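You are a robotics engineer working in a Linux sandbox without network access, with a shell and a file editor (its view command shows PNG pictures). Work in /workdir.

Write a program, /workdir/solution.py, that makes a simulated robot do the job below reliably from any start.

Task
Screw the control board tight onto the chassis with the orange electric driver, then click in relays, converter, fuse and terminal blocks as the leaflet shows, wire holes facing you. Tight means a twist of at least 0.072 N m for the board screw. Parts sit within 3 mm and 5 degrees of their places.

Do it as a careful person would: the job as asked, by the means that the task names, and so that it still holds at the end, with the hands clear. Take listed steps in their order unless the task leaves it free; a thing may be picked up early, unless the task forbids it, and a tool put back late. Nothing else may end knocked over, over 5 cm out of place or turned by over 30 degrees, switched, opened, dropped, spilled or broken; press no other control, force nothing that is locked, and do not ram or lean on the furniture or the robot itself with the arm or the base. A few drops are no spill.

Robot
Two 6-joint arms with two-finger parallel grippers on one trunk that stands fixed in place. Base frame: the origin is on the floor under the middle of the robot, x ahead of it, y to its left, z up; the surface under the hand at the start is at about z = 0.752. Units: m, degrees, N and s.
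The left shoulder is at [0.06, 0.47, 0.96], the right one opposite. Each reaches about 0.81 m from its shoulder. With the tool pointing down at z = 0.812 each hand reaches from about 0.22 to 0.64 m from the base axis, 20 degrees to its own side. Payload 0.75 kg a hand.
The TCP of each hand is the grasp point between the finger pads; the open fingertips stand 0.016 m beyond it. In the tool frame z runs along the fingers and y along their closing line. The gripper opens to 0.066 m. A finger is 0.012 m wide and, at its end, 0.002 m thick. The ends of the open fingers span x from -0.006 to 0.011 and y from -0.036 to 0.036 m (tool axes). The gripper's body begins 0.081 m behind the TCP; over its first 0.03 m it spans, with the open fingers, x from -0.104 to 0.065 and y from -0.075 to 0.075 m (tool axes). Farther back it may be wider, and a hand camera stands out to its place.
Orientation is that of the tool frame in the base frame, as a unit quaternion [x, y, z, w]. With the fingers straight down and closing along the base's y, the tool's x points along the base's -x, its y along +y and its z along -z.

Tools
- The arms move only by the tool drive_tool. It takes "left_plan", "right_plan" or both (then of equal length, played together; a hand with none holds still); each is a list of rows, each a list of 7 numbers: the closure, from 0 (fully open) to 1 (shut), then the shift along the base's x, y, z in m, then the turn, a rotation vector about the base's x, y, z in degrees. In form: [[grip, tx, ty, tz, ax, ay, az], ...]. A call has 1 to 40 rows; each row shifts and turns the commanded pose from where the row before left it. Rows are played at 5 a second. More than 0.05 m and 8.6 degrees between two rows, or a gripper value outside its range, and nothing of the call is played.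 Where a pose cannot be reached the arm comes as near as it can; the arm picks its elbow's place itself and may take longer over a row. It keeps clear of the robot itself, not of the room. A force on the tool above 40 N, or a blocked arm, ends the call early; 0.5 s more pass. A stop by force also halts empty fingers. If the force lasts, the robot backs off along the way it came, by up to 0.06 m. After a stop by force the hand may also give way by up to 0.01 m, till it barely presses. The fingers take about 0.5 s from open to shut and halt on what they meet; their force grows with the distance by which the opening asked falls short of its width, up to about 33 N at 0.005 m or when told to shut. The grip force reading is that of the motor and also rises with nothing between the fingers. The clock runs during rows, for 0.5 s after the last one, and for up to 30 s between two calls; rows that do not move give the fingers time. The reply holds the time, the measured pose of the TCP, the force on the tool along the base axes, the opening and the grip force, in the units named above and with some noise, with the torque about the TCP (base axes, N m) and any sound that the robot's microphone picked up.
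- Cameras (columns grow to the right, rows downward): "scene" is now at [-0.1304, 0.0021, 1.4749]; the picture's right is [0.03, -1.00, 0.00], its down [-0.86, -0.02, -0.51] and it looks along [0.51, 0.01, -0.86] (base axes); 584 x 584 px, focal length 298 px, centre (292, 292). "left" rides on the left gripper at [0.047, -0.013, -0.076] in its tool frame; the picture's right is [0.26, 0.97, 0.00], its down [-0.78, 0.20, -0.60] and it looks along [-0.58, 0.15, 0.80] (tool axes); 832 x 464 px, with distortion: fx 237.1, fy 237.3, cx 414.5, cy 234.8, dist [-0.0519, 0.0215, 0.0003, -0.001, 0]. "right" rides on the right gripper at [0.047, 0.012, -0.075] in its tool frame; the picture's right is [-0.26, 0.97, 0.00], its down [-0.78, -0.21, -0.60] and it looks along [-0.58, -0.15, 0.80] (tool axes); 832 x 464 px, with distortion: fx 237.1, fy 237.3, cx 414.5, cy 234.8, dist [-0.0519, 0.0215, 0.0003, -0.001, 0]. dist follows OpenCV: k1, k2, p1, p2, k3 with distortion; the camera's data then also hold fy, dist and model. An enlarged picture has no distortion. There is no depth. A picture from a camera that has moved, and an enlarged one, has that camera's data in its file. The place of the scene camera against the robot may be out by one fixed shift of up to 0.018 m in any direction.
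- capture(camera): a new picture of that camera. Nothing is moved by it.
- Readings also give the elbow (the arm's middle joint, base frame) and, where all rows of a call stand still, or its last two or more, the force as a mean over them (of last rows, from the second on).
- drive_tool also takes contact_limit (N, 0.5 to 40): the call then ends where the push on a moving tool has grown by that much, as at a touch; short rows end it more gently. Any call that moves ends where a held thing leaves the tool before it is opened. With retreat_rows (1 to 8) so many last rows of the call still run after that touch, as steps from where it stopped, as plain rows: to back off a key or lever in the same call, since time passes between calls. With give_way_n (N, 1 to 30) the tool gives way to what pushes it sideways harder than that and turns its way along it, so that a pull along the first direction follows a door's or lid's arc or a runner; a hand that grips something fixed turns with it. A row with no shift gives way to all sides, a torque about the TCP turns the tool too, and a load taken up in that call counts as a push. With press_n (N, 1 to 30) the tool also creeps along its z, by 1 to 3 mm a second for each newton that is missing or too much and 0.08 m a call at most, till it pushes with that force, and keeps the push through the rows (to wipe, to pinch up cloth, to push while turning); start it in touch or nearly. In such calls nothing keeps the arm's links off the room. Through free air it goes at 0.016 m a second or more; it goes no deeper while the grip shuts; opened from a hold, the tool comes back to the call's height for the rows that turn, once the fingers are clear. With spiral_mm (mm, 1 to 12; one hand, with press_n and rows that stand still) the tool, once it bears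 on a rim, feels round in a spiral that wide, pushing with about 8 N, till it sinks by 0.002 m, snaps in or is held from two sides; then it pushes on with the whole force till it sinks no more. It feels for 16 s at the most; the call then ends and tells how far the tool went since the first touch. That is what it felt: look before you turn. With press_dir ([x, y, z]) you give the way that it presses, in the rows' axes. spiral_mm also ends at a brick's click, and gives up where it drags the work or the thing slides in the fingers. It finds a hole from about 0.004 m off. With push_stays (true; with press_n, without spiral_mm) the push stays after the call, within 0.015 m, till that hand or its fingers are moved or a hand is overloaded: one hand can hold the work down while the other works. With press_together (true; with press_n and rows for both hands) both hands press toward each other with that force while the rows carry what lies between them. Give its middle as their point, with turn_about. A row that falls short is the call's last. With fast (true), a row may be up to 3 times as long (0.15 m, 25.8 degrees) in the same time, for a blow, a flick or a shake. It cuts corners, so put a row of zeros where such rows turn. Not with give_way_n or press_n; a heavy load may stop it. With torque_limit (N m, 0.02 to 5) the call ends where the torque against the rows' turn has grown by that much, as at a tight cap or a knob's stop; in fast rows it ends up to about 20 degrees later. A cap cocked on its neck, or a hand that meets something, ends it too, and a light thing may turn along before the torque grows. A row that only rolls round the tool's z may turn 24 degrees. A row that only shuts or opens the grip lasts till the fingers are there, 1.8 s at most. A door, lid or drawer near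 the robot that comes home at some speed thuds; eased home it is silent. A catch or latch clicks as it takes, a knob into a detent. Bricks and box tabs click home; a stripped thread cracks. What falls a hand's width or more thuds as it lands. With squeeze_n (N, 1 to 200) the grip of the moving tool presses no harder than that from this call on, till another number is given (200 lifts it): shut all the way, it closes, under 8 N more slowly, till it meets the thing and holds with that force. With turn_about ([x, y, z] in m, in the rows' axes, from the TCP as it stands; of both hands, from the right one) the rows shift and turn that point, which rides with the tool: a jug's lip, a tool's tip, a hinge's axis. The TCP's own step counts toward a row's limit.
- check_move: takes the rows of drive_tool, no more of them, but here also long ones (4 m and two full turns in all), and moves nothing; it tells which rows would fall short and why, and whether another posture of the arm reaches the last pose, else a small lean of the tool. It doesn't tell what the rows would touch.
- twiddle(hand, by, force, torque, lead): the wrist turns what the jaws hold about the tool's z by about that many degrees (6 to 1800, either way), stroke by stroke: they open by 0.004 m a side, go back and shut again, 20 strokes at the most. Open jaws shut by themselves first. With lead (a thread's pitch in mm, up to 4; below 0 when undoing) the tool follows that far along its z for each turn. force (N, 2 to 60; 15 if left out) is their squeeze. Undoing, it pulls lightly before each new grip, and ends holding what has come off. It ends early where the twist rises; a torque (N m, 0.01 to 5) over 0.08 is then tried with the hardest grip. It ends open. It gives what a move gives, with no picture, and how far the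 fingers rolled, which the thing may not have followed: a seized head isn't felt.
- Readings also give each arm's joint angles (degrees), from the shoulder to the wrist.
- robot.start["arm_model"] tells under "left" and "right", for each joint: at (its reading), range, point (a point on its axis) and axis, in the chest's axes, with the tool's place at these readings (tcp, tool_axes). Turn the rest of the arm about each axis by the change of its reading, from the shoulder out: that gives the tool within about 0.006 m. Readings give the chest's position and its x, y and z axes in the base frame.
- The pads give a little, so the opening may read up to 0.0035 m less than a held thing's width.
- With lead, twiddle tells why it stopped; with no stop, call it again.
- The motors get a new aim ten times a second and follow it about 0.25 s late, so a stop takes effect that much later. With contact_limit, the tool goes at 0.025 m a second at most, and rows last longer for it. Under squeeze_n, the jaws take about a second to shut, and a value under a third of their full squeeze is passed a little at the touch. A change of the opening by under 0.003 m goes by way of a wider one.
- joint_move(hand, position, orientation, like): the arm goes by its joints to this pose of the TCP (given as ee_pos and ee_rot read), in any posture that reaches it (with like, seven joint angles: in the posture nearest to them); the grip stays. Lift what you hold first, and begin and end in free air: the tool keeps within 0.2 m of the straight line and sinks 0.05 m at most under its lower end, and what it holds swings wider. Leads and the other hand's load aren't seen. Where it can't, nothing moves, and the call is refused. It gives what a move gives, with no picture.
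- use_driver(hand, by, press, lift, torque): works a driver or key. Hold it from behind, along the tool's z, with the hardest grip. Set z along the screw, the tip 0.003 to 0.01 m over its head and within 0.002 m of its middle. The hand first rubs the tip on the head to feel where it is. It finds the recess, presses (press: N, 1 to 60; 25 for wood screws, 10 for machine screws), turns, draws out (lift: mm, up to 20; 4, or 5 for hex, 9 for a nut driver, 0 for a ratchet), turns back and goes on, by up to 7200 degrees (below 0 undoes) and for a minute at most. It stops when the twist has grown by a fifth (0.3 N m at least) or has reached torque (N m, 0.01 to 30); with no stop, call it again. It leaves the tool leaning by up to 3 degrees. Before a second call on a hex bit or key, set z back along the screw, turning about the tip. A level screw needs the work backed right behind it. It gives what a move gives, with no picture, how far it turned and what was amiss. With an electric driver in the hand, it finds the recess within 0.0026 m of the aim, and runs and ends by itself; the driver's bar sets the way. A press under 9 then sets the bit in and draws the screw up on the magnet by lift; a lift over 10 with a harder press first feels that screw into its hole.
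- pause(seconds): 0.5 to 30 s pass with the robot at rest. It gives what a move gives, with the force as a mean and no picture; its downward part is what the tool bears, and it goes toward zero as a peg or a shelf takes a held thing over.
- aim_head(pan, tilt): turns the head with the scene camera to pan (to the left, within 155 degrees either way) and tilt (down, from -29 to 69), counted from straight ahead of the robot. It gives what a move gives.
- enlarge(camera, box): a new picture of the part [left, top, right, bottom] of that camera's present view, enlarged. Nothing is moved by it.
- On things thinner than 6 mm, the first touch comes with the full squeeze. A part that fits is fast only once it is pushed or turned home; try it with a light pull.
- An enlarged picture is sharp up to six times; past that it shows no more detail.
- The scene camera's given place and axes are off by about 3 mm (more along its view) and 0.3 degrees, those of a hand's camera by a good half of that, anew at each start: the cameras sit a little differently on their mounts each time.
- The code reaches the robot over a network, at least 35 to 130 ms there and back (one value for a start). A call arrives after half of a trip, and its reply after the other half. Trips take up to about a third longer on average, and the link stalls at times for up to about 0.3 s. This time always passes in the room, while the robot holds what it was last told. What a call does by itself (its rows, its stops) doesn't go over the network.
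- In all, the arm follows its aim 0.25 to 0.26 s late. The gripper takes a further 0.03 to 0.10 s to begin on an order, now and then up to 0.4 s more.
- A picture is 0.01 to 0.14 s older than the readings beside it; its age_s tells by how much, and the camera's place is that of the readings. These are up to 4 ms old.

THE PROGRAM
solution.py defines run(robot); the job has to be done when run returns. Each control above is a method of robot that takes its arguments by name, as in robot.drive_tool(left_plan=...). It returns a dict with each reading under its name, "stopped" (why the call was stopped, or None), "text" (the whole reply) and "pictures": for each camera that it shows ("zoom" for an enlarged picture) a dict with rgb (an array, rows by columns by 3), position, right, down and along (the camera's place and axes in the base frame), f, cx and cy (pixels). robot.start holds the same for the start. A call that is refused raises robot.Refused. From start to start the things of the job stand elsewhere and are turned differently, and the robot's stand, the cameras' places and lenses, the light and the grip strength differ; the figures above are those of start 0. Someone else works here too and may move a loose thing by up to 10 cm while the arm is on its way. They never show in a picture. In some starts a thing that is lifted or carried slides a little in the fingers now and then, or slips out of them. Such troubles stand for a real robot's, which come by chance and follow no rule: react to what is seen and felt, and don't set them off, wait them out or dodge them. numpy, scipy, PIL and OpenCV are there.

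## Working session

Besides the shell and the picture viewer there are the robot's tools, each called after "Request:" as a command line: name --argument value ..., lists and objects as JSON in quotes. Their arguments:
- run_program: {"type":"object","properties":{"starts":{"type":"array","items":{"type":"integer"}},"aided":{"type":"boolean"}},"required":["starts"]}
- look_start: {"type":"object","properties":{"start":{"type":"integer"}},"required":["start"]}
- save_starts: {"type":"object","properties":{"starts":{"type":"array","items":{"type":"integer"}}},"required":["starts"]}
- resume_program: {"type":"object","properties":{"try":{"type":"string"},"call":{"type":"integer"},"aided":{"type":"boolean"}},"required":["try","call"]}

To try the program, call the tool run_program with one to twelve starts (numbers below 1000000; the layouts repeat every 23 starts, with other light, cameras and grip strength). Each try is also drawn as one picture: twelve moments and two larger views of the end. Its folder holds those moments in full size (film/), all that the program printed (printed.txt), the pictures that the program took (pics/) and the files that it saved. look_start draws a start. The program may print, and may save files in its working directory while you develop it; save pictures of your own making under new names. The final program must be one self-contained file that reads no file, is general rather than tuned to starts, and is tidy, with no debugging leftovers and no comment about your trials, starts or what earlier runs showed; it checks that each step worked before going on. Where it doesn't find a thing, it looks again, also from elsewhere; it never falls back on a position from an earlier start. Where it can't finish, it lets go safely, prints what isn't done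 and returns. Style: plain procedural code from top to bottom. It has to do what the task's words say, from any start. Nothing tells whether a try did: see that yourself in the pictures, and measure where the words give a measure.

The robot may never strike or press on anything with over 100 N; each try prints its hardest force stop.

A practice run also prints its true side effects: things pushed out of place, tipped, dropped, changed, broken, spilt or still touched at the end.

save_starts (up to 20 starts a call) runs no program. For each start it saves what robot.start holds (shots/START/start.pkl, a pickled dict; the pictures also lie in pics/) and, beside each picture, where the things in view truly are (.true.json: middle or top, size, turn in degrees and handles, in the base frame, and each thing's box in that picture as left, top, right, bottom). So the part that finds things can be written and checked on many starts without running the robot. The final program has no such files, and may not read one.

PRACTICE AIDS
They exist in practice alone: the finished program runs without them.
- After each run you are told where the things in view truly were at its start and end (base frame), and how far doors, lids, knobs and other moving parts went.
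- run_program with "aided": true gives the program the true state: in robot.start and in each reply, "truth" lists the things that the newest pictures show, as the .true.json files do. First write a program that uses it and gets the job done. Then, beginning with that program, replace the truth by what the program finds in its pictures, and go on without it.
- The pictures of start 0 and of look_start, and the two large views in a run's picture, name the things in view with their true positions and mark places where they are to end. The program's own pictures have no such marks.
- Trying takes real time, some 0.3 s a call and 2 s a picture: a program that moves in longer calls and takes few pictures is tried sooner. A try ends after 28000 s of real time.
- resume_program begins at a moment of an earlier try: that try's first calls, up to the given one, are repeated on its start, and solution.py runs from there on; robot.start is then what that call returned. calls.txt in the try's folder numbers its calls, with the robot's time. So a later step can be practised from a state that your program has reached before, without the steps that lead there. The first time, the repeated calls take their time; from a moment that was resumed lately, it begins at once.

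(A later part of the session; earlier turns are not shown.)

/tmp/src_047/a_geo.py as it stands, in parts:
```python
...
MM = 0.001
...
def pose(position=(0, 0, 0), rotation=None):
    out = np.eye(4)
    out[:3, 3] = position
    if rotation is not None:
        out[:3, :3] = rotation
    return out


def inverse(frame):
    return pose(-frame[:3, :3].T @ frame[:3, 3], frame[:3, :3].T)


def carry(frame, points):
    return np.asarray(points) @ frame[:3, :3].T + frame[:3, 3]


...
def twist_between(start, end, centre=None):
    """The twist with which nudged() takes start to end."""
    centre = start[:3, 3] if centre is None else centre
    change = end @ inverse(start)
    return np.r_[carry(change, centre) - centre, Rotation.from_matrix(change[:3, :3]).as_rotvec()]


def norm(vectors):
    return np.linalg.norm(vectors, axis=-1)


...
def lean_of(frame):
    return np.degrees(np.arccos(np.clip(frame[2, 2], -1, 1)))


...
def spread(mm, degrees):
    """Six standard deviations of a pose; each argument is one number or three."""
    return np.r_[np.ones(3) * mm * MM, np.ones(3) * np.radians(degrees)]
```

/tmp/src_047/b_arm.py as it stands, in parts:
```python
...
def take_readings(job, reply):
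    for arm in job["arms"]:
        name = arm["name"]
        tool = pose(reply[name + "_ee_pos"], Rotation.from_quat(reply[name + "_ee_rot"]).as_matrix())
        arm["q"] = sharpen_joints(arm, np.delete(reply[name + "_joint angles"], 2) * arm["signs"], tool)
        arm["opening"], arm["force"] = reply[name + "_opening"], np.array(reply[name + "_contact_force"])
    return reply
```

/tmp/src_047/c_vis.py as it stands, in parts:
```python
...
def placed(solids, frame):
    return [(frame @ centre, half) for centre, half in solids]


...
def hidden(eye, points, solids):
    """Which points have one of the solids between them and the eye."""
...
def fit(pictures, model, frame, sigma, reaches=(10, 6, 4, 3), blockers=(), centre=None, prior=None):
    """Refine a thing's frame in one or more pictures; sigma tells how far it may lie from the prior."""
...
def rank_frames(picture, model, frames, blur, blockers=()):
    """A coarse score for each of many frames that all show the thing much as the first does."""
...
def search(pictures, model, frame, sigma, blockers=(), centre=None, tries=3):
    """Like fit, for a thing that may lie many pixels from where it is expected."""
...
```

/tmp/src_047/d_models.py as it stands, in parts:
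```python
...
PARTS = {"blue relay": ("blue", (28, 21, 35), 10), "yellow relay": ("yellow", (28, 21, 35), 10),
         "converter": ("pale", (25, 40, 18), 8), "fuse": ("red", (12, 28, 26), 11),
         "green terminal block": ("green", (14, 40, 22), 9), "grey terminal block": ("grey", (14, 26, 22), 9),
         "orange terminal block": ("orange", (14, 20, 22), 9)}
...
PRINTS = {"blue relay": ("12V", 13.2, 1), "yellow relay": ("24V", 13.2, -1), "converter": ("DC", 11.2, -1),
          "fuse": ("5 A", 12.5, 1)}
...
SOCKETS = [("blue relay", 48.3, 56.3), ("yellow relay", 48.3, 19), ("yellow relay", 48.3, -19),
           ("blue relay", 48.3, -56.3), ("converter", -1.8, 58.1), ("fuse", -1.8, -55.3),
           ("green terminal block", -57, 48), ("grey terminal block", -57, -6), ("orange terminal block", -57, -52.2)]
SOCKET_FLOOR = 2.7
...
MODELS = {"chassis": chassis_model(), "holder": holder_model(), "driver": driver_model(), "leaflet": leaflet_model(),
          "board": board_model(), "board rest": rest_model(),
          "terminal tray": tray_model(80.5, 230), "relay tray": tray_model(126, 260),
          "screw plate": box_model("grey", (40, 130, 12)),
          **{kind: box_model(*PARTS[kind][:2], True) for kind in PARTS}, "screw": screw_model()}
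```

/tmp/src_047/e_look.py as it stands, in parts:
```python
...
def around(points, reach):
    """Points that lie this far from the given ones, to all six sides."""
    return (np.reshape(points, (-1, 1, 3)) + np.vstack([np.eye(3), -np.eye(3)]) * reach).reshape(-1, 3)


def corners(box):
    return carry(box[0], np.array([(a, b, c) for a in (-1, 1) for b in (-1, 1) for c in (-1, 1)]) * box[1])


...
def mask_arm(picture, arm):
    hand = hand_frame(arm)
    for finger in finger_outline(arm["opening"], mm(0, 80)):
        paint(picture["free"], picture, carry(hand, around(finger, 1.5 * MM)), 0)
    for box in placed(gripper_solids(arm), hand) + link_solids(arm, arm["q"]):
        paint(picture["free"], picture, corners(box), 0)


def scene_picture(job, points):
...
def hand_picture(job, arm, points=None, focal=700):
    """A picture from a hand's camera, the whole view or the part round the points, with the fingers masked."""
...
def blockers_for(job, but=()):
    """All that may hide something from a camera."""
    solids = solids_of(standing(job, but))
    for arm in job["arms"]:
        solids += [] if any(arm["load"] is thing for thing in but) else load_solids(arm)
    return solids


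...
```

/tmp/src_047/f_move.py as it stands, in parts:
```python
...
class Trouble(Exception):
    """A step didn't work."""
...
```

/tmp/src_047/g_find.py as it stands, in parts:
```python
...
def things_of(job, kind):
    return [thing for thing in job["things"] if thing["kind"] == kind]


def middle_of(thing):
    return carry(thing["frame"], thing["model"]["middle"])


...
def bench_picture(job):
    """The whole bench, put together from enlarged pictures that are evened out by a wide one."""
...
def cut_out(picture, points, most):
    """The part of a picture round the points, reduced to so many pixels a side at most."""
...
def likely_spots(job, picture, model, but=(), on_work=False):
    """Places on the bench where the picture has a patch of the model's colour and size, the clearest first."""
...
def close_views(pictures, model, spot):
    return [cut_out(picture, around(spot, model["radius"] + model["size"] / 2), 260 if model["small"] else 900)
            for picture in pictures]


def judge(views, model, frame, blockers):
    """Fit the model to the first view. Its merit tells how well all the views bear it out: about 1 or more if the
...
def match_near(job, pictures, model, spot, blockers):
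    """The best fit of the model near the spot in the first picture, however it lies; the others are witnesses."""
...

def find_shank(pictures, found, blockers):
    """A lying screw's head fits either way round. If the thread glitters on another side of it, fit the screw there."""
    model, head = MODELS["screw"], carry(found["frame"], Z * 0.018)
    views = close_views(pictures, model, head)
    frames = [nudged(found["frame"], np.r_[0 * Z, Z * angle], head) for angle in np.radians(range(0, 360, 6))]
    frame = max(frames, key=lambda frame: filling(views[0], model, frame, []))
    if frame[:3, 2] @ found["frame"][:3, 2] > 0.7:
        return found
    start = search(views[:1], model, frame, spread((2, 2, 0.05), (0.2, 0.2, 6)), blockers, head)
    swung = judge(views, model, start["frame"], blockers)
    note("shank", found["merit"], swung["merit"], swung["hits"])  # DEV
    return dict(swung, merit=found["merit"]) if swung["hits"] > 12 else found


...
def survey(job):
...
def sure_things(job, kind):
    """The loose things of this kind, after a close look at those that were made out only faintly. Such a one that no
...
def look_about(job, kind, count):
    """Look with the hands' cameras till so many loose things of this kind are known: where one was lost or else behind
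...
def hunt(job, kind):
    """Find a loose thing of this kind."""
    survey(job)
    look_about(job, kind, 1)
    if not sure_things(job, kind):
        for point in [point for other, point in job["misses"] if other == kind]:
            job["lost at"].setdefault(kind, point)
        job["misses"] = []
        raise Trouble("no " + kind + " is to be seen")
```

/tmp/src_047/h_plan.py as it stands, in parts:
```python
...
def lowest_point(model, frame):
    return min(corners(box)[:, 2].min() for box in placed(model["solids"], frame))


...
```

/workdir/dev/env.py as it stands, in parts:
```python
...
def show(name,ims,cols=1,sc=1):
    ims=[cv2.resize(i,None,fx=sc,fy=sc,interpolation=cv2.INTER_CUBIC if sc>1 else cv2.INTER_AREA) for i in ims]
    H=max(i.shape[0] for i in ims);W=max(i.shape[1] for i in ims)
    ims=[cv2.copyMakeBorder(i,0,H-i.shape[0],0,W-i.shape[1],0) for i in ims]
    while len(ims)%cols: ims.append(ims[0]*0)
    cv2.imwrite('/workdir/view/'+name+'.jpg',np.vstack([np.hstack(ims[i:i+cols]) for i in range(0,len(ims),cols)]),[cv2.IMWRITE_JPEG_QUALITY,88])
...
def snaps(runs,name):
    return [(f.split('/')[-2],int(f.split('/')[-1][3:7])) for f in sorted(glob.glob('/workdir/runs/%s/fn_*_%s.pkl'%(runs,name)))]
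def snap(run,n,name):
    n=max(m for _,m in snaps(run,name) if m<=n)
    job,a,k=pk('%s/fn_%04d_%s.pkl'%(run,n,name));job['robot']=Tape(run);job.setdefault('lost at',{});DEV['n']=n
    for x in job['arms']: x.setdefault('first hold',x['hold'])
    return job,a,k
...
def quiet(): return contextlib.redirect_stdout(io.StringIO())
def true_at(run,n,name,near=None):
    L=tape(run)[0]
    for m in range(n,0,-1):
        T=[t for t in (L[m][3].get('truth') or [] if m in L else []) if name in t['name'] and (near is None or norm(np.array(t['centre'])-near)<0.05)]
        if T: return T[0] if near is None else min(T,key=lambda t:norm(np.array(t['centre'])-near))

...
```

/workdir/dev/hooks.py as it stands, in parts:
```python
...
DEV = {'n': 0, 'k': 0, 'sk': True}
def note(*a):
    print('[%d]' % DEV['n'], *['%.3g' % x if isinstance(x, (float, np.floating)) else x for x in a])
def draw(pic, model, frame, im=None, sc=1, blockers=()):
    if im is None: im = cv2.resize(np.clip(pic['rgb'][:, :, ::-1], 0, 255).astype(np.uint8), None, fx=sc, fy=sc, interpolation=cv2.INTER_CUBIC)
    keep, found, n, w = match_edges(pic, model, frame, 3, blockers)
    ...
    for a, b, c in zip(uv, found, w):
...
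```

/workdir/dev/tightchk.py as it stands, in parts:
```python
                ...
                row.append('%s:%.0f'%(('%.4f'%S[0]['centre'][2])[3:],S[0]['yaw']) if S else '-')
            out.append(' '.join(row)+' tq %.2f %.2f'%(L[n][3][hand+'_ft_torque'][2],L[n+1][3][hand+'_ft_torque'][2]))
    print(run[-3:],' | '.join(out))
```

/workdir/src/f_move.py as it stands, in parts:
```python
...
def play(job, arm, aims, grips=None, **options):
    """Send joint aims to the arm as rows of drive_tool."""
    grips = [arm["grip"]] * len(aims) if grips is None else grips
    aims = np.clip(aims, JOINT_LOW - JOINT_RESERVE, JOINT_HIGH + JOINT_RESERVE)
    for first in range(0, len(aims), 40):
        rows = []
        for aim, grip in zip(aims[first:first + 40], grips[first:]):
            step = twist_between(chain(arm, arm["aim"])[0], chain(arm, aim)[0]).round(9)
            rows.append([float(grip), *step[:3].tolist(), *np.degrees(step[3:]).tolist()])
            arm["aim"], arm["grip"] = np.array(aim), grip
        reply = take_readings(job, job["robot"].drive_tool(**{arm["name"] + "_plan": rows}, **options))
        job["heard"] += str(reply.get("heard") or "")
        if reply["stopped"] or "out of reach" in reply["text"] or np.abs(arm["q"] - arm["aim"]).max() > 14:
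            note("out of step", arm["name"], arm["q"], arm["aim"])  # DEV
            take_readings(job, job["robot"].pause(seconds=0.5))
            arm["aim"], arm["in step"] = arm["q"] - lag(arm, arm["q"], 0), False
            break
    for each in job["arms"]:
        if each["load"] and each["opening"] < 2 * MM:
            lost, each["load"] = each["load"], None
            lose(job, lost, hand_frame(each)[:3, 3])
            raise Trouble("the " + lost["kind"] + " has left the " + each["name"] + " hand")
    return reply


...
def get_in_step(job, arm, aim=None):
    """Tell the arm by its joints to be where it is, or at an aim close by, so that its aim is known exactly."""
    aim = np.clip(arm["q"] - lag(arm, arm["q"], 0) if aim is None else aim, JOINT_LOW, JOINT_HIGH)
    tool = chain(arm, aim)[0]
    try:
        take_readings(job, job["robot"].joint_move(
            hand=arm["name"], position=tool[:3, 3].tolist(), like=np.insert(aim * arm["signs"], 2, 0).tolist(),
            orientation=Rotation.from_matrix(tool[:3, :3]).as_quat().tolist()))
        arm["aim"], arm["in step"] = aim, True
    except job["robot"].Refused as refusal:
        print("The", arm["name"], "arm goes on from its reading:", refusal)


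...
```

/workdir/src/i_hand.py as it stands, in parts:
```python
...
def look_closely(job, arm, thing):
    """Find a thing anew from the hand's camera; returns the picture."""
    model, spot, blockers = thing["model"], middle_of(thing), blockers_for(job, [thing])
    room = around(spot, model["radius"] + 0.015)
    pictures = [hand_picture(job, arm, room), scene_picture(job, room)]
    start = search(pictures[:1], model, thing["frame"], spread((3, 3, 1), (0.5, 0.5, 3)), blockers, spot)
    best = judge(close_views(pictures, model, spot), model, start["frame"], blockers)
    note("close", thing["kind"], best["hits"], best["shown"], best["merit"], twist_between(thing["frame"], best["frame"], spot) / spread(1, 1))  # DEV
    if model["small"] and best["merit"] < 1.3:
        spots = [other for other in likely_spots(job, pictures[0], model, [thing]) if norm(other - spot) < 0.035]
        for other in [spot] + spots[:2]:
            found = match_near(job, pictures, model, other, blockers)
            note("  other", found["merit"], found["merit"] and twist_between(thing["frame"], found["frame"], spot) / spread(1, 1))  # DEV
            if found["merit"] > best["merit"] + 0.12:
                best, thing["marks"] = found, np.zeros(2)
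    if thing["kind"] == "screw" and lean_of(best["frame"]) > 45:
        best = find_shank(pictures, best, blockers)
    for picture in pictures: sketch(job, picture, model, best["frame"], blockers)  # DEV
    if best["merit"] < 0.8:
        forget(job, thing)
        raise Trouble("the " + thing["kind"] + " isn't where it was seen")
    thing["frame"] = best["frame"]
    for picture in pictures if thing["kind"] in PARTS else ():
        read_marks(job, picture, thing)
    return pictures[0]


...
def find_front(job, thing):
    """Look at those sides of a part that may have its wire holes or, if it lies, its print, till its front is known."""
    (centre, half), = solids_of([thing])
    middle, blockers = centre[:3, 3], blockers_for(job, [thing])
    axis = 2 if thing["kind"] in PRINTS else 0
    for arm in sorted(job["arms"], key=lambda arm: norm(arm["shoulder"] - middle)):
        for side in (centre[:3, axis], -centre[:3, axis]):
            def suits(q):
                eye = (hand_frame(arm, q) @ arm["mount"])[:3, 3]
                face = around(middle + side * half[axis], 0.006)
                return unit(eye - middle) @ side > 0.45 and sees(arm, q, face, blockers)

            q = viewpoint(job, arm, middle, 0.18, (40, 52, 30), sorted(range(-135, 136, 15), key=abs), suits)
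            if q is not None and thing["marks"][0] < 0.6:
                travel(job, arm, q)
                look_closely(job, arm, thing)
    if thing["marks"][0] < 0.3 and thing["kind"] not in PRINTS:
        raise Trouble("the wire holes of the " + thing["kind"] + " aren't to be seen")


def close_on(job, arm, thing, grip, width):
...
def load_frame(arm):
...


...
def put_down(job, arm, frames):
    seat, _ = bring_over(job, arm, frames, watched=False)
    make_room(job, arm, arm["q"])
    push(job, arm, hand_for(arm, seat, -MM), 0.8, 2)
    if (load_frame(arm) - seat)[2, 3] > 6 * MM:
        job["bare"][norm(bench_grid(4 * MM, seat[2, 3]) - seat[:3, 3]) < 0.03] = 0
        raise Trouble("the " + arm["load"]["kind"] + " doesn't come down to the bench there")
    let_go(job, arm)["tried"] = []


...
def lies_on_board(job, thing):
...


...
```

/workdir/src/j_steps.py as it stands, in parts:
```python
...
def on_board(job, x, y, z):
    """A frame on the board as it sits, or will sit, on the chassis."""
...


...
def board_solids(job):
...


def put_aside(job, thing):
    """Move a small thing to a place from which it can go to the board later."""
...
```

View /workdir/view/a.jpg

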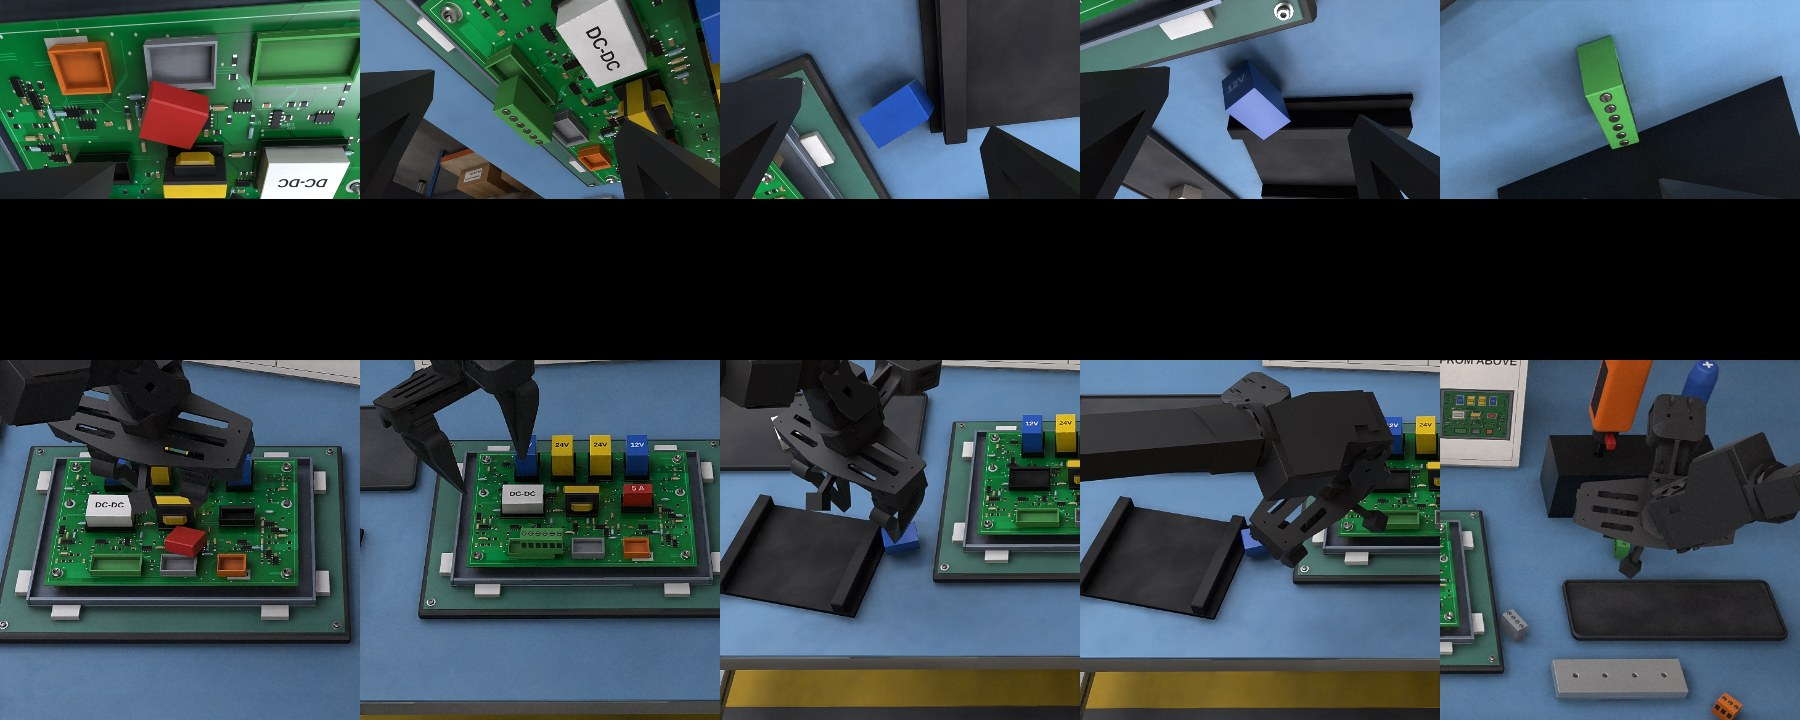

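```bash
cd /workdir && cp -r src /tmp/src_051 && cat > /tmp/lean.py <<'E'
def match_leaning(pictures, model, spot, blockers):
    """The best fit near the spot of a part that leans on something or is perched on it."""
    views = close_views(pictures, model, spot)
    rough = [cut_out(view, around(spot, model["radius"] + model["size"] / 2), 110) for view in views]
    offsets = np.array([pose(step) for step in np.random.default_rng(0).normal(size=(150, 3)) * 5 * MM])
    ranked = []
    for rotation in Rotation.random(500, 0).as_matrix():
        frames = offsets @ pose(spot, rotation) @ pose(-model["middle"])
        scores = rank_frames(rough[0], model, frames, 3, blockers)
        ranked.append((scores.max(), frames[scores.argmax()]))
    fits = []
    for _, frame in sorted(ranked, key=lambda entry: -entry[0])[:14]:
        for some, reaches in ((rough[:1], (7, 5, 4, 3)), (views[:1], (6, 4, 3)), (views, (10, 7, 5, 4, 3))):
            found = fit(some, model, frame, spread(5, 12), reaches, blockers, spot)
            frame = found["frame"]
        fits.append(found)
    return judge(views, model, max(fits, key=lambda found: found["score"])["frame"], blockers)
E
cat > /tmp/v3.py <<'E'
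import sys; sys.path.insert(0,'/workdir/dev')
exec(open('/workdir/dev/env.py').read())
exec(open('/tmp/lean.py').read())
ims=[]
for run,n,name in (('051_start272',667,'fuse'),('051_start272',671,'fuse'),('051_start275',727,'green term'),('051_start277',591,'blue relay'),('051_start277',594,'blue relay'),('051_start277',597,'blue relay')):
    job,a,k=snap(run,n,'look_closely')
    arm,thing=a
    model,spot,blockers=thing['model'],middle_of(thing),blockers_for(job,[thing])
    room = around(spot, model["radius"] + 0.015)
    pictures = [hand_picture(job, arm, room), scene_picture(job, room)]
    t=time.time();flat=match_near(job,pictures,model,spot,blockers);t1=time.time()
    s2=carry(flat['frame'],model['middle']) if flat['merit'] else spot
    f=match_leaning(pictures,model,s2,blockers)
    T=true_at(run,n+2,name,spot)
    print(run,n,'flat %.2f lean %.2f'%(flat['merit'],f['merit']),f['hits'],f['shown'],(carry(f['frame'],model['middle'])-T['centre'])*1000,'lean %.0f'%lean_of(f['frame']),T['tilt'],'low %.3f'%lowest_point(model,f['frame']),T['foot_top_z'],'%.1f %.1f s'%(t1-t,time.time()-t1))
    for p in close_views(pictures,model,spot): ims.append(draw(p,model,f['frame'],None,300/max(p['rgb'].shape),blockers))
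show('a',ims[0::2]+ims[1::2],6)
E
python3 /tmp/v3.py
```

```text
051_start272 667 flat 1.37 lean 1.72 48 58 [ 3.6  -1.49 -1.1 ] lean 74 108 low 0.771 [0.771, 0.794] 0.2 0.7 s
051_start272 671 flat 1.30 lean 1.76 55 63 [ 3.3  -1.61 -0.71] lean 107 108 low 0.771 [0.771, 0.794] 0.2 0.8 s
051_start275 727 flat 0.68 lean 0.91 64 65 [ 2.1   2.58 -0.54] lean 179 0 low 0.780 [0.781, 0.803] 0.2 0.7 s
051_start277 591 flat 1.17 lean 1.74 60 60 [ 2.02 -7.58  0.02] lean 90 91 low 0.740 [0.74, 0.774] 0.2 0.8 s
051_start277 594 flat 0.96 lean 1.52 72 79 [ 2.67 -7.31 -0.43] lean 90 91 low 0.740 [0.74, 0.774] 0.3 0.8 s
051_start277 597 flat 0.78 lean 1.32 88 89 [ 2.15 -7.29 -0.11] lean 90 91 low 0.740 [0.74, 0.774] 0.3 0.8 s
```

View /workdir/view/a.jpg

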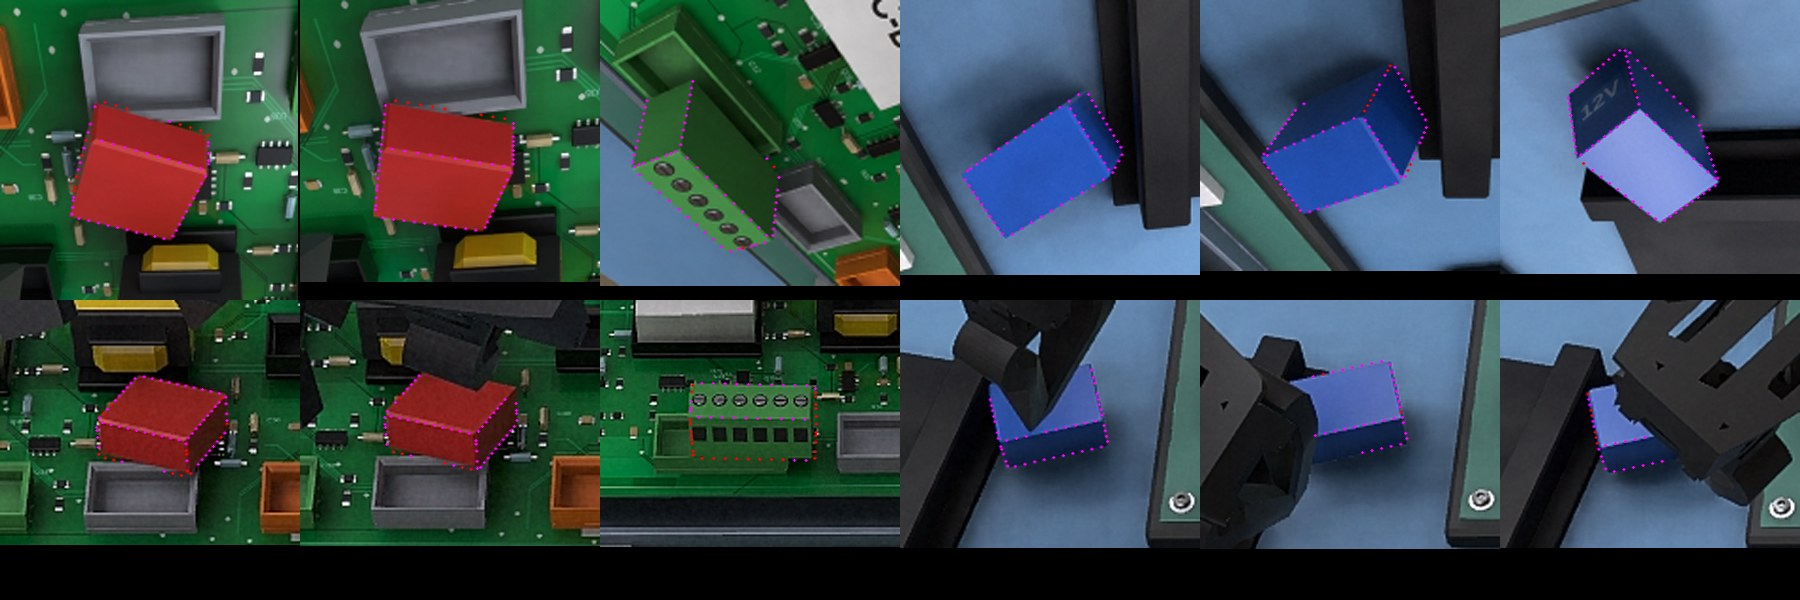

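```bash
cd /workdir && python3 - <<'E'
s=open('/tmp/lean.py').read()
s=s.replace("for rotation in Rotation.random(500, 0).as_matrix():","for rotation in [rotation for rotation in Rotation.random(1000, 0).as_matrix() if rotation[2, 2] > 0]:")
open('/tmp/lean.py','w').write(s)
E
cat > /tmp/v4.py <<'E'
import sys; sys.path.insert(0,'/workdir/dev')
exec(open('/workdir/dev/env.py').read())
exec(open('/tmp/lean.py').read())
half=int(sys.argv[1])
for run,n in (snaps('051_start*','look_closely')+snaps('047_start*','look_closely'))[half::2]:
    job,a,k=snap(run,n,'look_closely')
    arm,thing=a
    if thing['kind'] not in PARTS: continue
    model,spot,blockers=thing['model'],middle_of(thing),blockers_for(job,[thing])
    room = around(spot, model["radius"] + 0.015)
    try: pictures = [hand_picture(job, arm, room), scene_picture(job, room)]
    except Exception as e: print('skip',run,n,e); continue
    start = search(pictures[:1], model, thing["frame"], spread((3, 3, 1), (0.5, 0.5, 3)), blockers, spot)
    best = judge(close_views(pictures, model, spot), model, start["frame"], blockers)
    if best['merit']>1.3 and best['share']>0.7: print('good',run,n,thing['kind'],'%.2f %.2f'%(best['merit'],best['share']));continue
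    spots = [other for other in likely_spots(job, pictures[0], model, [thing]) if norm(other - spot) < 0.035]
    for other in ([spot] + spots[:2])*int(best['merit']<1.3):
        found = match_near(job, pictures, model, other, blockers)
        if found["merit"] > best["merit"] + 0.12: best=found
    f=match_leaning(pictures,model,carry(best['frame'],model['middle']),blockers)
    T=true_at(run,n+2,thing['kind'].replace(' block',''),spot)
    print('%s %d %-22s flat %.2f %.2f lean %.2f %.2f (%d) gain %5.2f'%(run,n,thing['kind'],best['merit'],best['share'],f['merit'],f['share'],f['hits'],f['merit']-best['merit']),'lean %.0f %.0f'%(lean_of(best['frame']),lean_of(f['frame'])),'low %.3f %.3f'%(lowest_point(model,best['frame']),lowest_point(model,f['frame'])),T and (T.get('tilt'),T.get('foot_top_z'),round(1000*norm(np.array(T['centre'])-spot))),flush=True)
E
(timeout 500 python3 /tmp/v4.py 0 > /tmp/v4a.txt 2>&1 &  timeout 500 python3 /tmp/v4.py 1 > /tmp/v4b.txt 2>&1; wait); cat /tmp/v4a.txt /tmp/v4b.txt | grep -c good; cat /tmp/v4a.txt /tmp/v4b.txt | grep -v good | wc -l;  cat /tmp/v4a.txt /tmp/v4b.txt | grep -v good | awk '{for(i=1;i<=NF;i++) if($i=="gain" && $(i+1)>0.1) print}' | sort | sed 's/_start/ /; s/  */ /g' | cut -c1-170
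```

```text
306
85
047 254 712 grey terminal block flat 1.02 0.78 lean 1.32 0.97 (62) gain 0.29 lean 0 2 low 0.741 0.739 (0, [0.74, 0.762], 2)
051 268 651 converter flat 1.06 0.50 lean 1.85 1.00 (58) gain 0.79 lean 0 11 low 0.772 0.775 (11, [0.774, 0.8], 6)
051 270 742 fuse flat 1.72 0.60 lean 1.86 0.94 (46) gain 0.14 lean 3 6 low 0.782 0.781 (7, [0.782, 0.809], 5)
051 270 874 orange terminal block flat 1.57 0.70 lean 1.69 0.75 (44) gain 0.12 lean 89 35 low 0.740 0.734 (90, [0.74, 0.754], 5)
051 272 428 blue relay flat 1.18 0.40 lean 1.84 0.99 (73) gain 0.67 lean 90 67 low 0.772 0.773 (69, [0.774, 0.807], 15)
051 272 431 blue relay flat 0.98 0.26 lean 1.77 0.86 (70) gain 0.79 lean 90 68 low 0.772 0.775 (69, [0.774, 0.807], 13)
051 272 435 blue relay flat 1.39 0.66 lean 1.76 0.98 (41) gain 0.36 lean 90 68 low 0.772 0.772 (69, [0.774, 0.807], 8)
051 272 438 blue relay flat 1.04 0.33 lean 1.76 0.85 (68) gain 0.71 lean 90 68 low 0.773 0.775 (69, [0.774, 0.807], 11)
051 272 442 blue relay flat 0.96 0.36 lean 1.77 0.90 (54) gain 0.81 lean 90 68 low 0.772 0.775 (69, [0.774, 0.807], 10)
051 272 667 fuse flat 1.37 0.58 lean 1.72 0.83 (48) gain 0.35 lean 90 74 low 0.772 0.771 (108, [0.771, 0.794], 3)
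051 272 671 fuse flat 1.30 0.51 lean 1.77 0.89 (55) gain 0.48 lean 90 106 low 0.772 0.771 (108, [0.771, 0.794], 8)
051 273 670 fuse flat 1.12 0.63 lean 1.50 0.78 (40) gain 0.38 lean 0 17 low 0.752 0.762 (0, [0.764, 0.79], 21)
051 273 674 fuse flat 1.47 0.46 lean 1.79 0.95 (55) gain 0.33 lean 0 0 low 0.772 0.763 (0, [0.764, 0.79], 14)
051 273 792 orange terminal block flat 1.42 0.67 lean 1.62 0.97 (56) gain 0.21 lean 90 92 low 0.739 0.737 (90, [0.74, 0.754], 5)
051 274 494 blue relay flat 1.07 0.30 lean 1.92 1.00 (35) gain 0.85 lean 0 21 low 0.771 0.774 None
051 274 502 blue relay flat 1.21 0.40 lean 1.48 0.58 (34) gain 0.26 lean 0 3 low 0.771 0.781 (22, [0.774, 0.819], 14)
051 274 508 blue relay flat 0.85 0.40 lean 1.92 1.00 (43) gain 1.07 lean 0 28 low 0.771 0.774 (28, [0.774, 0.82], 14)
051 274 512 blue relay flat 0.93 0.22 lean 1.92 1.00 (47) gain 0.99 lean 0 28 low 0.771 0.773 (28, [0.774, 0.82], 9)
051 274 516 blue relay flat 1.05 0.26 lean 1.93 0.98 (44) gain 0.88 lean 0 28 low 0.771 0.775 (28, [0.774, 0.82], 9)
051 274 520 blue relay flat 0.95 0.27 lean 1.93 1.00 (41) gain 0.98 lean 0 28 low 0.771 0.774 (28, [0.774, 0.82], 13)
051 274 540 blue relay flat 1.02 0.54 lean 1.48 0.92 (44) gain 0.46 lean 0 91 low 0.771 0.779 (28, [0.774, 0.82], 21)
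051 274 544 blue relay flat 0.92 0.49 lean 1.91 1.00 (40) gain 0.99 lean 0 28 low 0.771 0.774 (28, [0.774, 0.82], 16)
051 274 550 blue relay flat 1.02 0.64 lean 1.91 0.98 (54) gain 0.89 lean 0 14 low 0.771 0.774 (14, [0.775, 0.818], 13)
051 274 554 blue relay flat 0.87 0.43 lean 1.92 0.98 (55) gain 1.05 lean 0 14 low 0.771 0.774 (14, [0.775, 0.818], 9)
051 275 727 green terminal block flat 0.68 0.78 lean 1.04 0.95 (61) gain 0.35 lean 0 1 low 0.772 0.780 (0, [0.781, 0.803], 13)
051 275 822 green terminal block flat 0.56 0.47 lean 1.00 0.95 (60) gain 0.44 lean 0 1 low 0.772 0.780 (0, [0.781, 0.803], 13)
051 275 861 green terminal block flat 0.79 0.77 lean 0.98 0.97 (38) gain 0.18 lean 0 1 low 0.772 0.780 (0, [0.781, 0.803], 5)
051 275 916 green terminal block flat 0.68 0.77 lean 1.02 0.97 (62) gain 0.34 lean 0 1 low 0.772 0.780 (0, [0.781, 0.803], 14)
051 276 407 blue relay flat 1.31 0.29 lean 1.87 0.76 (63) gain 0.55 lean 2 24 low 0.785 0.777 (25, [0.776, 0.82], 15)
051 276 413 blue relay flat 1.63 0.53 lean 1.96 1.00 (60) gain 0.32 lean 2 24 low 0.785 0.776 (25, [0.776, 0.82], 14)
051 277 591 blue relay flat 1.12 0.46 lean 1.74 1.00 (61) gain 0.61 lean 90 90 low 0.740 0.740 (91, [0.74, 0.774], 9)
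051 277 594 blue relay flat 0.94 0.29 lean 1.50 0.92 (71) gain 0.57 lean 90 90 low 0.740 0.740 (91, [0.74, 0.774], 9)
051 277 597 blue relay flat 0.74 0.33 lean 1.27 0.99 (87) gain 0.53 lean 90 90 low 0.741 0.740 (91, [0.74, 0.774], 9)
051 277 627 blue relay flat 1.10 0.42 lean 1.71 1.00 (61) gain 0.60 lean 90 90 low 0.740 0.740 (91, [0.74, 0.774], 9)
051 277 630 blue relay flat 0.95 0.32 lean 1.51 0.87 (76) gain 0.56 lean 90 90 low 0.741 0.740 (91, [0.74, 0.774], 9)
051 277 633 blue relay flat 0.88 0.31 lean 1.24 0.97 (85) gain 0.37 lean 90 90 low 0.741 0.740 (91, [0.74, 0.774], 10)
051 277 637 blue relay flat 1.36 0.41 lean 1.82 0.91 (60) gain 0.46 lean 90 90 low 0.740 0.740 (91, [0.74, 0.774], 6)
051 277 640 blue relay flat 0.89 0.30 lean 1.32 0.96 (86) gain 0.43 lean 90 90 low 0.740 0.740 (91, [0.74, 0.774], 12)
051 277 643 blue relay flat 0.90 0.22 lean 1.46 0.92 (81) gain 0.56 lean 90 90 low 0.740 0.740 (91, [0.74, 0.774], 7)
051 277 646 blue relay flat 0.70 0.27 lean 1.23 0.88 (70) gain 0.53 lean 90 90 low 0.741 0.740 (91, [0.74, 0.774], 10)
051 277 752 blue relay flat 1.11 0.44 lean 1.73 0.98 (59) gain 0.62 lean 90 90 low 0.740 0.740 (91, [0.74, 0.774], 9)
051 277 755 blue relay flat 0.94 0.30 lean 1.51 0.87 (76) gain 0.57 lean 90 90 low 0.741 0.740 (91, [0.74, 0.774], 9)
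051 277 758 blue relay flat 0.83 0.32 lean 1.29 0.99 (87) gain 0.46 lean 90 90 low 0.741 0.741 (91, [0.74, 0.774], 9)
051 277 762 blue relay flat 1.31 0.45 lean 1.82 0.87 (61) gain 0.51 lean 90 90 low 0.740 0.740 (91, [0.74, 0.774], 6)
051 277 765 blue relay flat 0.95 0.20 lean 1.27 0.90 (81) gain 0.32 lean 90 90 low 0.740 0.740 (91, [0.74, 0.774], 13)
051 277 768 blue relay flat 0.96 0.27 lean 1.51 0.88 (78) gain 0.54 lean 90 90 low 0.740 0.741 (91, [0.74, 0.774], 6)
051 277 771 blue relay flat 0.72 0.29 lean 1.23 0.86 (77) gain 0.51 lean 90 90 low 0.741 0.741 (91, [0.74, 0.774], 10)
051 277 802 blue relay flat 1.13 0.46 lean 1.76 1.00 (60) gain 0.63 lean 90 90 low 0.740 0.740 (91, [0.74, 0.774], 9)
051 277 805 blue relay flat 0.96 0.34 lean 1.51 0.87 (76) gain 0.55 lean 90 90 low 0.741 0.740 (91, [0.74, 0.774], 9)
051 277 808 blue relay flat 0.88 0.28 lean 1.27 0.97 (85) gain 0.39 lean 90 90 low 0.740 0.740 (91, [0.74, 0.774], 9)
051 277 812 blue relay flat 1.34 0.45 lean 1.82 0.87 (68) gain 0.48 lean 90 90 low 0.740 0.740 (91, [0.74, 0.774], 6)
051 277 815 blue relay flat 0.97 0.20 lean 1.26 0.93 (76) gain 0.28 lean 90 90 low 0.740 0.740 (91, [0.74, 0.774], 12)
051 277 818 blue relay flat 0.96 0.30 lean 1.50 0.87 (77) gain 0.54 lean 90 90 low 0.741 0.740 (91, [0.74, 0.774], 7)
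051 277 821 blue relay flat 0.76 0.30 lean 1.23 0.90 (81) gain 0.47 lean 90 90 low 0.741 0.741 (91, [0.74, 0.774], 9)
```

```bash
cd /workdir && python3 - <<'E'
import sys; sys.path.insert(0,'dev'); from sub import *
sub('src/g_find.py','''def find_shank(pictures''','''def match_leaning(pictures, model, guess, blockers):
    """The best fit, near this frame, of a part that leans on something or is perched on it. Of the four frames that
    give the same box, it has the one nearest to the guess."""
    spot = carry(guess, model["middle"])
    views = close_views(pictures, model, spot)
    rough = cut_out(views[0], around(spot, model["radius"] + model["size"] / 2), 110)
    offsets = np.array([pose(step) for step in np.random.default_rng(0).normal(size=(150, 3)) * 5 * MM])
    turns = np.random.default_rng(0).normal(size=(2000, 4))
    ranked, fits = [], []
    for rotation in Rotation.from_quat(turns[np.abs(turns).argmax(1) == 3]).as_matrix():
        frames = offsets @ guess @ pose(model["middle"], rotation) @ pose(-model["middle"])
        scores = rank_frames(rough, model, frames, 3, blockers)
        ranked.append((scores.max(), frames[scores.argmax()]))
    for _, frame in sorted(ranked, key=lambda entry: -entry[0])[:14]:
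        for view in (rough, views[0]):
            frame = fit([view], model, frame, spread(5, 12), (7, 5, 4, 3), blockers, spot)["frame"]
        fits.append(fit(views, model, frame, spread(5, 12), (10, 7, 5, 4, 3), blockers, spot))
    return judge(views, model, max(fits, key=lambda found: found["score"])["frame"], blockers)


def find_shank(pictures''')
sub('src/i_hand.py','''    if thing["kind"] == "screw" and lean_of(best["frame"]) > 45:
''','''    if thing["kind"] in PARTS and (best["merit"] < 1.3 or best["share"] < 0.7):
        found = match_leaning(pictures, model, best["frame"], blockers)
        note("  leaning", found["merit"], found["share"], twist_between(best["frame"], found["frame"], spot) / spread(1, 1))  # DEV
        if found["merit"] > best["merit"] + 0.25 and found["share"] > 0.7:
            thing["marks"] *= norm(twist_between(best["frame"], found["frame"])[3:]) < 0.7
            best = found
    if thing["kind"] == "screw" and lean_of(best["frame"]) > 45:
''')
E
cat > /tmp/v5.py <<'E'
import sys; sys.path.insert(0,'/workdir/dev')
exec(open('/workdir/dev/env.py').read())
half=int(sys.argv[1])
_fk=find_kind
def park(job,arm):
    while job['robot'].L[DEV['n']+1][1] in('drive_tool','joint_move'):
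        DEV['n']+=1; take_readings(job,dict(job['robot'].L[DEV['n']][3]))
for run,n in snaps('051_start*','survey')[half::2]:
    if n<50: continue
    job,a,k=snap(run,n,'survey')
    kinds=[t['kind'] for t in job['things'] if t['frame'] is None and t['kind'] in PARTS and t['kind'] in job['lost at']]
    if not kinds: continue
    with quiet():
        for arm in job['arms']: park(job,arm)
        picture=bench_picture(job)
        for arm in job['arms']: mask_arm(picture,arm)
    kind=kinds[0];near=job['lost at'][kind];model,blockers=MODELS[kind],blockers_for(job)
    T=[np.array(t['centre']) for t in job['robot'].L[DEV['n']-8][3].get('truth',[]) if kind.replace(' block','') in t['name']]
    spots=[s for s in likely_spots(job,picture,model,on_work=True) if norm((s-near)[:2])<0.16][:18]
    fl=[match_near(job,[picture],model,s,blockers) for s in spots]
    fl=sorted([f for f in fl if f['merit']>0.3],key=lambda f:-f['merit'])[:6]
    fl+=[dict(frame=on_board(job,x,y,SOCKET_FLOOR+2),merit=0) for o,x,y in SOCKETS if o==kind]
    out=[]
    for f in fl:
        g=match_leaning([picture],model,f['frame'],blockers)
        d=min([norm(t-carry(g['frame'],model['middle'])) for t in T],default=9)
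        out.append('%s%.2f>%.2f/%.2f/%d'%('*' if d<0.02 else '',f['merit'],g['merit'],g['share'],g['hits']))
    print(run[-3:],n,kind[:12],' '.join(out),flush=True)
E
(timeout 500 python3 /tmp/v5.py 0 > /tmp/v4a.txt 2>&1 &  timeout 500 python3 /tmp/v5.py 1 > /tmp/v4b.txt 2>&1; wait); cat /tmp/v4a.txt /tmp/v4b.txt | sort | awk '!s[$1 $3]++ || $1==268'
```

```text
268 1043 grey termina 0.80>0.90/0.69/20 *0.73>0.96/0.81/26 0.67>0.70/0.69/33 0.59>0.62/0.64/25 0.56>0.36/0.50/12 0.56>0.56/0.56/15 0.00>1.06/0.66/45
268 1054 grey termina 0.78>0.88/0.69/20 *0.66>0.56/0.80/20 0.64>0.77/0.72/31 0.62>0.37/0.46/21 0.58>0.85/0.69/31 0.50>0.59/0.56/23 *0.00>0.85/0.78/40
268 492 yellow relay 0.00>0.46/0.64/36 0.00>0.86/0.85/33
268 626 converter *0.99>1.61/0.75/44 0.67>0.94/0.94/33 0.58>0.92/0.92/35 0.54>0.62/0.69/25 0.50>0.75/0.70/26 0.48>0.40/0.47/34 *0.00>1.84/0.97/39
268 637 converter *1.02>1.76/0.98/51 0.64>0.92/0.94/33 0.62>0.91/0.92/33 0.58>0.59/0.64/16 0.50>0.64/0.69/25 0.49>0.15/0.39/11 *0.00>1.87/0.98/50
268 759 grey termina 0.78>1.01/0.89/16 *0.68>0.92/0.72/33 0.66>0.67/0.65/26 0.63>0.39/0.54/20 0.63>0.82/0.74/26 0.61>0.75/0.53/17 *0.00>0.93/0.76/39
268 770 grey termina 0.80>0.86/0.69/20 *0.72>0.65/0.72/23 0.72>0.78/0.72/26 0.62>0.74/0.69/27 0.54>0.60/0.50/16 0.50>0.45/0.45/15 *0.00>0.90/0.74/37
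268 831 grey termina 0.78>0.99/0.89/16 *0.66>0.89/0.86/31 0.65>0.85/0.74/25 0.59>0.59/0.52/22 0.58>0.75/0.73/27 0.57>0.59/0.59/17 *0.00>0.92/0.76/39
268 842 grey termina 0.79>1.06/0.94/17 0.68>0.68/0.62/25 *0.68>0.67/0.83/20 0.59>0.53/0.44/16 0.57>0.77/0.59/29 0.56>0.96/0.55/21 *0.00>0.91/0.78/40
268 903 grey termina 0.80>1.06/0.94/17 0.64>0.28/0.43/24 0.64>0.75/0.74/28 0.63>0.64/0.52/17 *0.62>0.85/0.71/37 0.59>0.42/0.58/18 *0.00>0.97/0.78/43
268 914 grey termina 0.79>1.08/0.94/17 *0.67>0.90/0.71/36 0.63>0.74/0.63/22 0.62>0.89/0.71/32 0.62>0.45/0.49/23 0.56>0.25/0.81/17 *0.00>0.80/0.73/37
268 975 grey termina 0.79>0.83/0.69/20 0.70>0.36/0.50/16 *0.68>0.59/0.53/21 0.59>0.75/0.74/26 0.59>0.75/0.72/31 0.58>0.18/0.41/17 *0.00>1.08/0.68/46
268 986 grey termina 0.78>0.82/0.66/19 0.68>0.43/0.53/17 *0.66>0.59/0.80/20 0.63>0.70/0.69/24 0.61>0.79/0.63/31 0.56>0.52/0.43/16 *0.00>0.86/0.76/42
269 432 blue relay 0.00>0.27/0.29/19 0.00>0.27/0.30/17
269 484 yellow relay 0.00>0.67/0.61/34 0.00>0.45/0.68/40
269 719 green termin *1.11>0.58/0.51/22 0.87>0.95/0.80/28 0.72>0.45/0.57/17 0.66>0.61/0.71/29 0.65>0.63/0.70/31 0.64>0.82/0.65/28 *0.00>0.90/0.64/35
270 674 converter 0.65>0.74/0.82/27 0.00>0.41/0.60/34
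270 728 fuse *1.84>1.52/0.69/29 *1.84>1.52/0.69/29 *0.00>1.74/0.95/39
270 839 orange termi *1.41>1.37/0.88/43 0.00>1.36/0.80/45
271 473 yellow relay 0.00>0.63/0.70/39 0.00>0.59/0.66/33
271 676 green termin 0.67>0.95/0.87/33 0.46>0.21/0.36/16 0.00>1.30/0.67/36
272 414 blue relay *1.43>1.80/0.96/49 1.34>1.68/0.93/28 *0.00>1.79/0.96/50 0.00>0.39/0.29/22
272 653 fuse *1.33>1.77/0.95/61 0.00>0.77/0.87/40
273 603 converter *1.85>1.86/1.00/33 0.64>0.99/0.96/25 0.63>0.89/0.91/29 0.60>0.65/0.63/22 0.59>0.64/0.63/24 0.47>0.55/0.48/16 *0.00>1.68/0.90/36
273 656 fuse *1.85>1.83/0.96/53 0.00>0.80/0.91/41
273 777 orange termi 0.00>1.64/0.86/44
274 371 blue relay 1.58>1.72/1.00/20 *0.00>1.64/0.73/46 0.00>0.40/0.31/22
274 749 converter 0.56>0.63/0.63/26 0.54>0.47/0.58/28 0.53>0.66/0.57/28 0.44>0.58/0.59/22 0.00>0.41/0.54/31
274 900 grey termina 0.51>0.49/0.53/33 0.42>0.68/0.57/41 0.00>1.19/0.61/27
275 627 converter 0.57>0.64/0.58/43 0.50>0.46/0.50/18 0.00>0.48/0.67/38
275 714 green termin *1.14>1.01/0.80/33 0.72>0.78/0.86/25 0.67>0.74/0.74/28 0.67>0.75/0.59/29 0.57>0.72/0.69/22 0.48>0.49/0.53/26 *0.00>0.89/0.63/32
276 394 blue relay 1.63>1.36/0.88/21 *0.00>1.93/1.00/50 0.00>0.50/0.41/28
276 546 converter 0.44>0.38/0.47/21 0.00>0.54/0.74/40
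276 669 green termin *1.24>1.25/0.85/44 0.56>0.32/0.40/17 0.51>1.41/0.89/17 0.49>0.56/0.61/19 0.48>0.57/0.55/33 0.45>0.40/0.42/28 0.00>1.53/0.75/41
277 448 blue relay 0.00>0.29/0.32/20 0.00>0.28/0.31/19
278 512 yellow relay 1.58>1.66/0.79/27 *0.00>1.63/0.83/55 0.00>0.77/0.75/45
278 647 fuse 0.00>0.89/0.87/41
278 787 orange termi 0.00>1.77/1.00/43
279 449 yellow relay *1.17>1.78/1.00/60 0.00>0.38/0.56/32 0.00>0.82/0.80/32
279 607 converter 0.00>0.52/0.70/37
279 678 fuse *1.89>1.88/1.00/35 *0.00>1.94/1.00/54
```

```bash
cd /workdir && python3 - <<'E'
import sys; sys.path.insert(0,'dev'); from sub import *
sub('src/i_hand.py','''        if found["merit"] > best["merit"] + 0.25 and found["share"] > 0.7:
''','''        sunk = hidden(spot + Z, corners(*placed(model["solids"], found["frame"])) + Z * 0.003, board_solids(job)[:1])
        if found["merit"] > best["merit"] + 0.25 and found["share"] > 0.7 and not sunk.any():
''')
sub('src/i_hand.py','''    if thing["marks"][0] < 0.3 and thing["kind"] not in PRINTS:
        raise Trouble("the wire holes of the " + thing["kind"] + " aren't to be seen")
''','''    if thing["marks"][0] < 0.3 and thing["kind"] not in PRINTS:
        put_aside(job, thing)
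        raise Trouble("the wire holes of the " + thing["kind"] + " weren't to be seen where it lay")
''')
sub('src/i_hand.py','''    if (load_frame(arm) - seat)[2, 3] > 6 * MM:
        job["bare"]''','''    if (load_frame(arm) - seat)[2, 3] > (6 + 2 * job["failures"]) * MM:
        job["bare"]''')
sub('src/g_find.py','''    """Find a loose thing of this kind."""
    survey(job)
    look_about(job, kind, 1)
''','''    """Find a loose thing of this kind; a part that was lost over the board, at last by a close look at that place."""
    survey(job)
    look_about(job, kind, 1)
    if not sure_things(job, kind) and kind in PARTS and kind in job["lost at"] and job["failures"] > 1:
        thing = next(thing for thing in things_of(job, kind) if thing["frame"] is None)
        x, y, _ = carry(inverse(on_board(job, 0, 0, 0)), job["lost at"][kind]) / MM
        if lies_on_board(job, dict(thing, frame=on_board(job, x, y, 0))):
            thing.update(frame=on_board(job, x, y, SOCKET_FLOOR), marks=np.zeros(2), faint=True)
''')
E
grep -n "def corners" -A4 src/*.py; grep -n "lose(" src/*.py; grep -n "def play" -A45 src/f_move.py
```

```text
src/e_look.py:47:def corners(box):
src/e_look.py-48-    return carry(box[0], np.array([(a, b, c) for a in (-1, 1) for b in (-1, 1) for c in (-1, 1)]) * box[1])
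src/e_look.py-49-
src/e_look.py-50-
src/e_look.py-51-def paint(mask, picture, points, value):
src/f_move.py:51:            lose(job, lost, hand_frame(each)[:3, 3])
src/g_find.py:18:def lose(job, thing, point):
src/j_steps.py:45:        lose(job, thing, point)
src/j_steps.py:149:        lose(job, screw, on_board(job, *hole, 0)[:3, 3])
31:def play(job, arm, aims, grips=None, **options):
32-    """Send joint aims to the arm as rows of drive_tool."""
33-    grips = [arm["grip"]] * len(aims) if grips is None else grips
34-    aims = np.clip(aims, JOINT_LOW - JOINT_RESERVE, JOINT_HIGH + JOINT_RESERVE)
35-    for first in range(0, len(aims), 40):
36-        rows = []
37-        for aim, grip in zip(aims[first:first + 40], grips[first:]):
38-            step = twist_between(chain(arm, arm["aim"])[0], chain(arm, aim)[0]).round(9)
39-            rows.append([float(grip), *step[:3].tolist(), *np.degrees(step[3:]).tolist()])
40-            arm["aim"], arm["grip"] = np.array(aim), grip
41-        reply = take_readings(job, job["robot"].drive_tool(**{arm["name"] + "_plan": rows}, **options))
42-        job["heard"] += str(reply.get("heard") or "")
43-        if reply["stopped"] or "out of reach" in reply["text"] or np.abs(arm["q"] - arm["aim"]).max() > 14:
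44-            note("out of step", arm["name"], arm["q"], arm["aim"])  # DEV
45-            take_readings(job, job["robot"].pause(seconds=0.5))
46-            arm["aim"], arm["in step"] = arm["q"] - lag(arm, arm["q"], 0), False
47-            break
48-    for each in job["arms"]:
49-        if each["load"] and each["opening"] < 2 * MM:
50-            lost, each["load"] = each["load"], None
51-            lose(job, lost, hand_frame(each)[:3, 3])
52-            raise Trouble("the " + lost["kind"] + " has left the " + each["name"] + " hand")
53-    return reply
54-
55-
56-def check_free(arm, reply):
57-    """Make sure that a move through free air met nothing."""
58-    if reply["stopped"] and "left the tool" not in reply["stopped"]:
59-        raise Trouble("the " + arm["name"] + " arm was stopped on its way")
60-
61-
62-def paced(arm, aims, speed):
63-    """Rows that lead smoothly from the first of these aims through the others; speed is in m/s."""
64-    fine = [aims[0]]
65-    for a, b in zip(aims, aims[1:]):
66-        fine.extend(np.linspace(a, b, int(np.abs(b - a).max() / 3) + 2)[1:])
67-    frames, turns = [chain(arm, q)[0] for q in fine], np.diff(fine, axis=0)
68-    steps = np.array([twist_between(a, b) for a, b in zip(frames, frames[1:])])
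69-    spare = np.array([strength_left(arm, q, burden(arm)) for q in fine[1:]])
70-    seconds = np.max([norm(steps[:, :3]) / speed, 0.3 * norm(steps[:, 3:]) / speed, np.abs(turns).max(1) / 50,
71-                      -turns[:, 1] / np.maximum(40 * spare, 1.5)], 0)
72-    clock = np.r_[0, np.cumsum(seconds + 1e-9)]
73-    count = int(clock[-1] / 0.2) + 1
74-    pace = np.r_[0.5, np.ones(count - 1), 0.5] if clock[-1] * speed > 0.02 else np.ones(count)
75-    times = np.cumsum(pace) / pace.sum() * clock[-1]
76-    return list(np.array([np.interp(times, clock, column) for column in np.transpose(fine)]).T)
```

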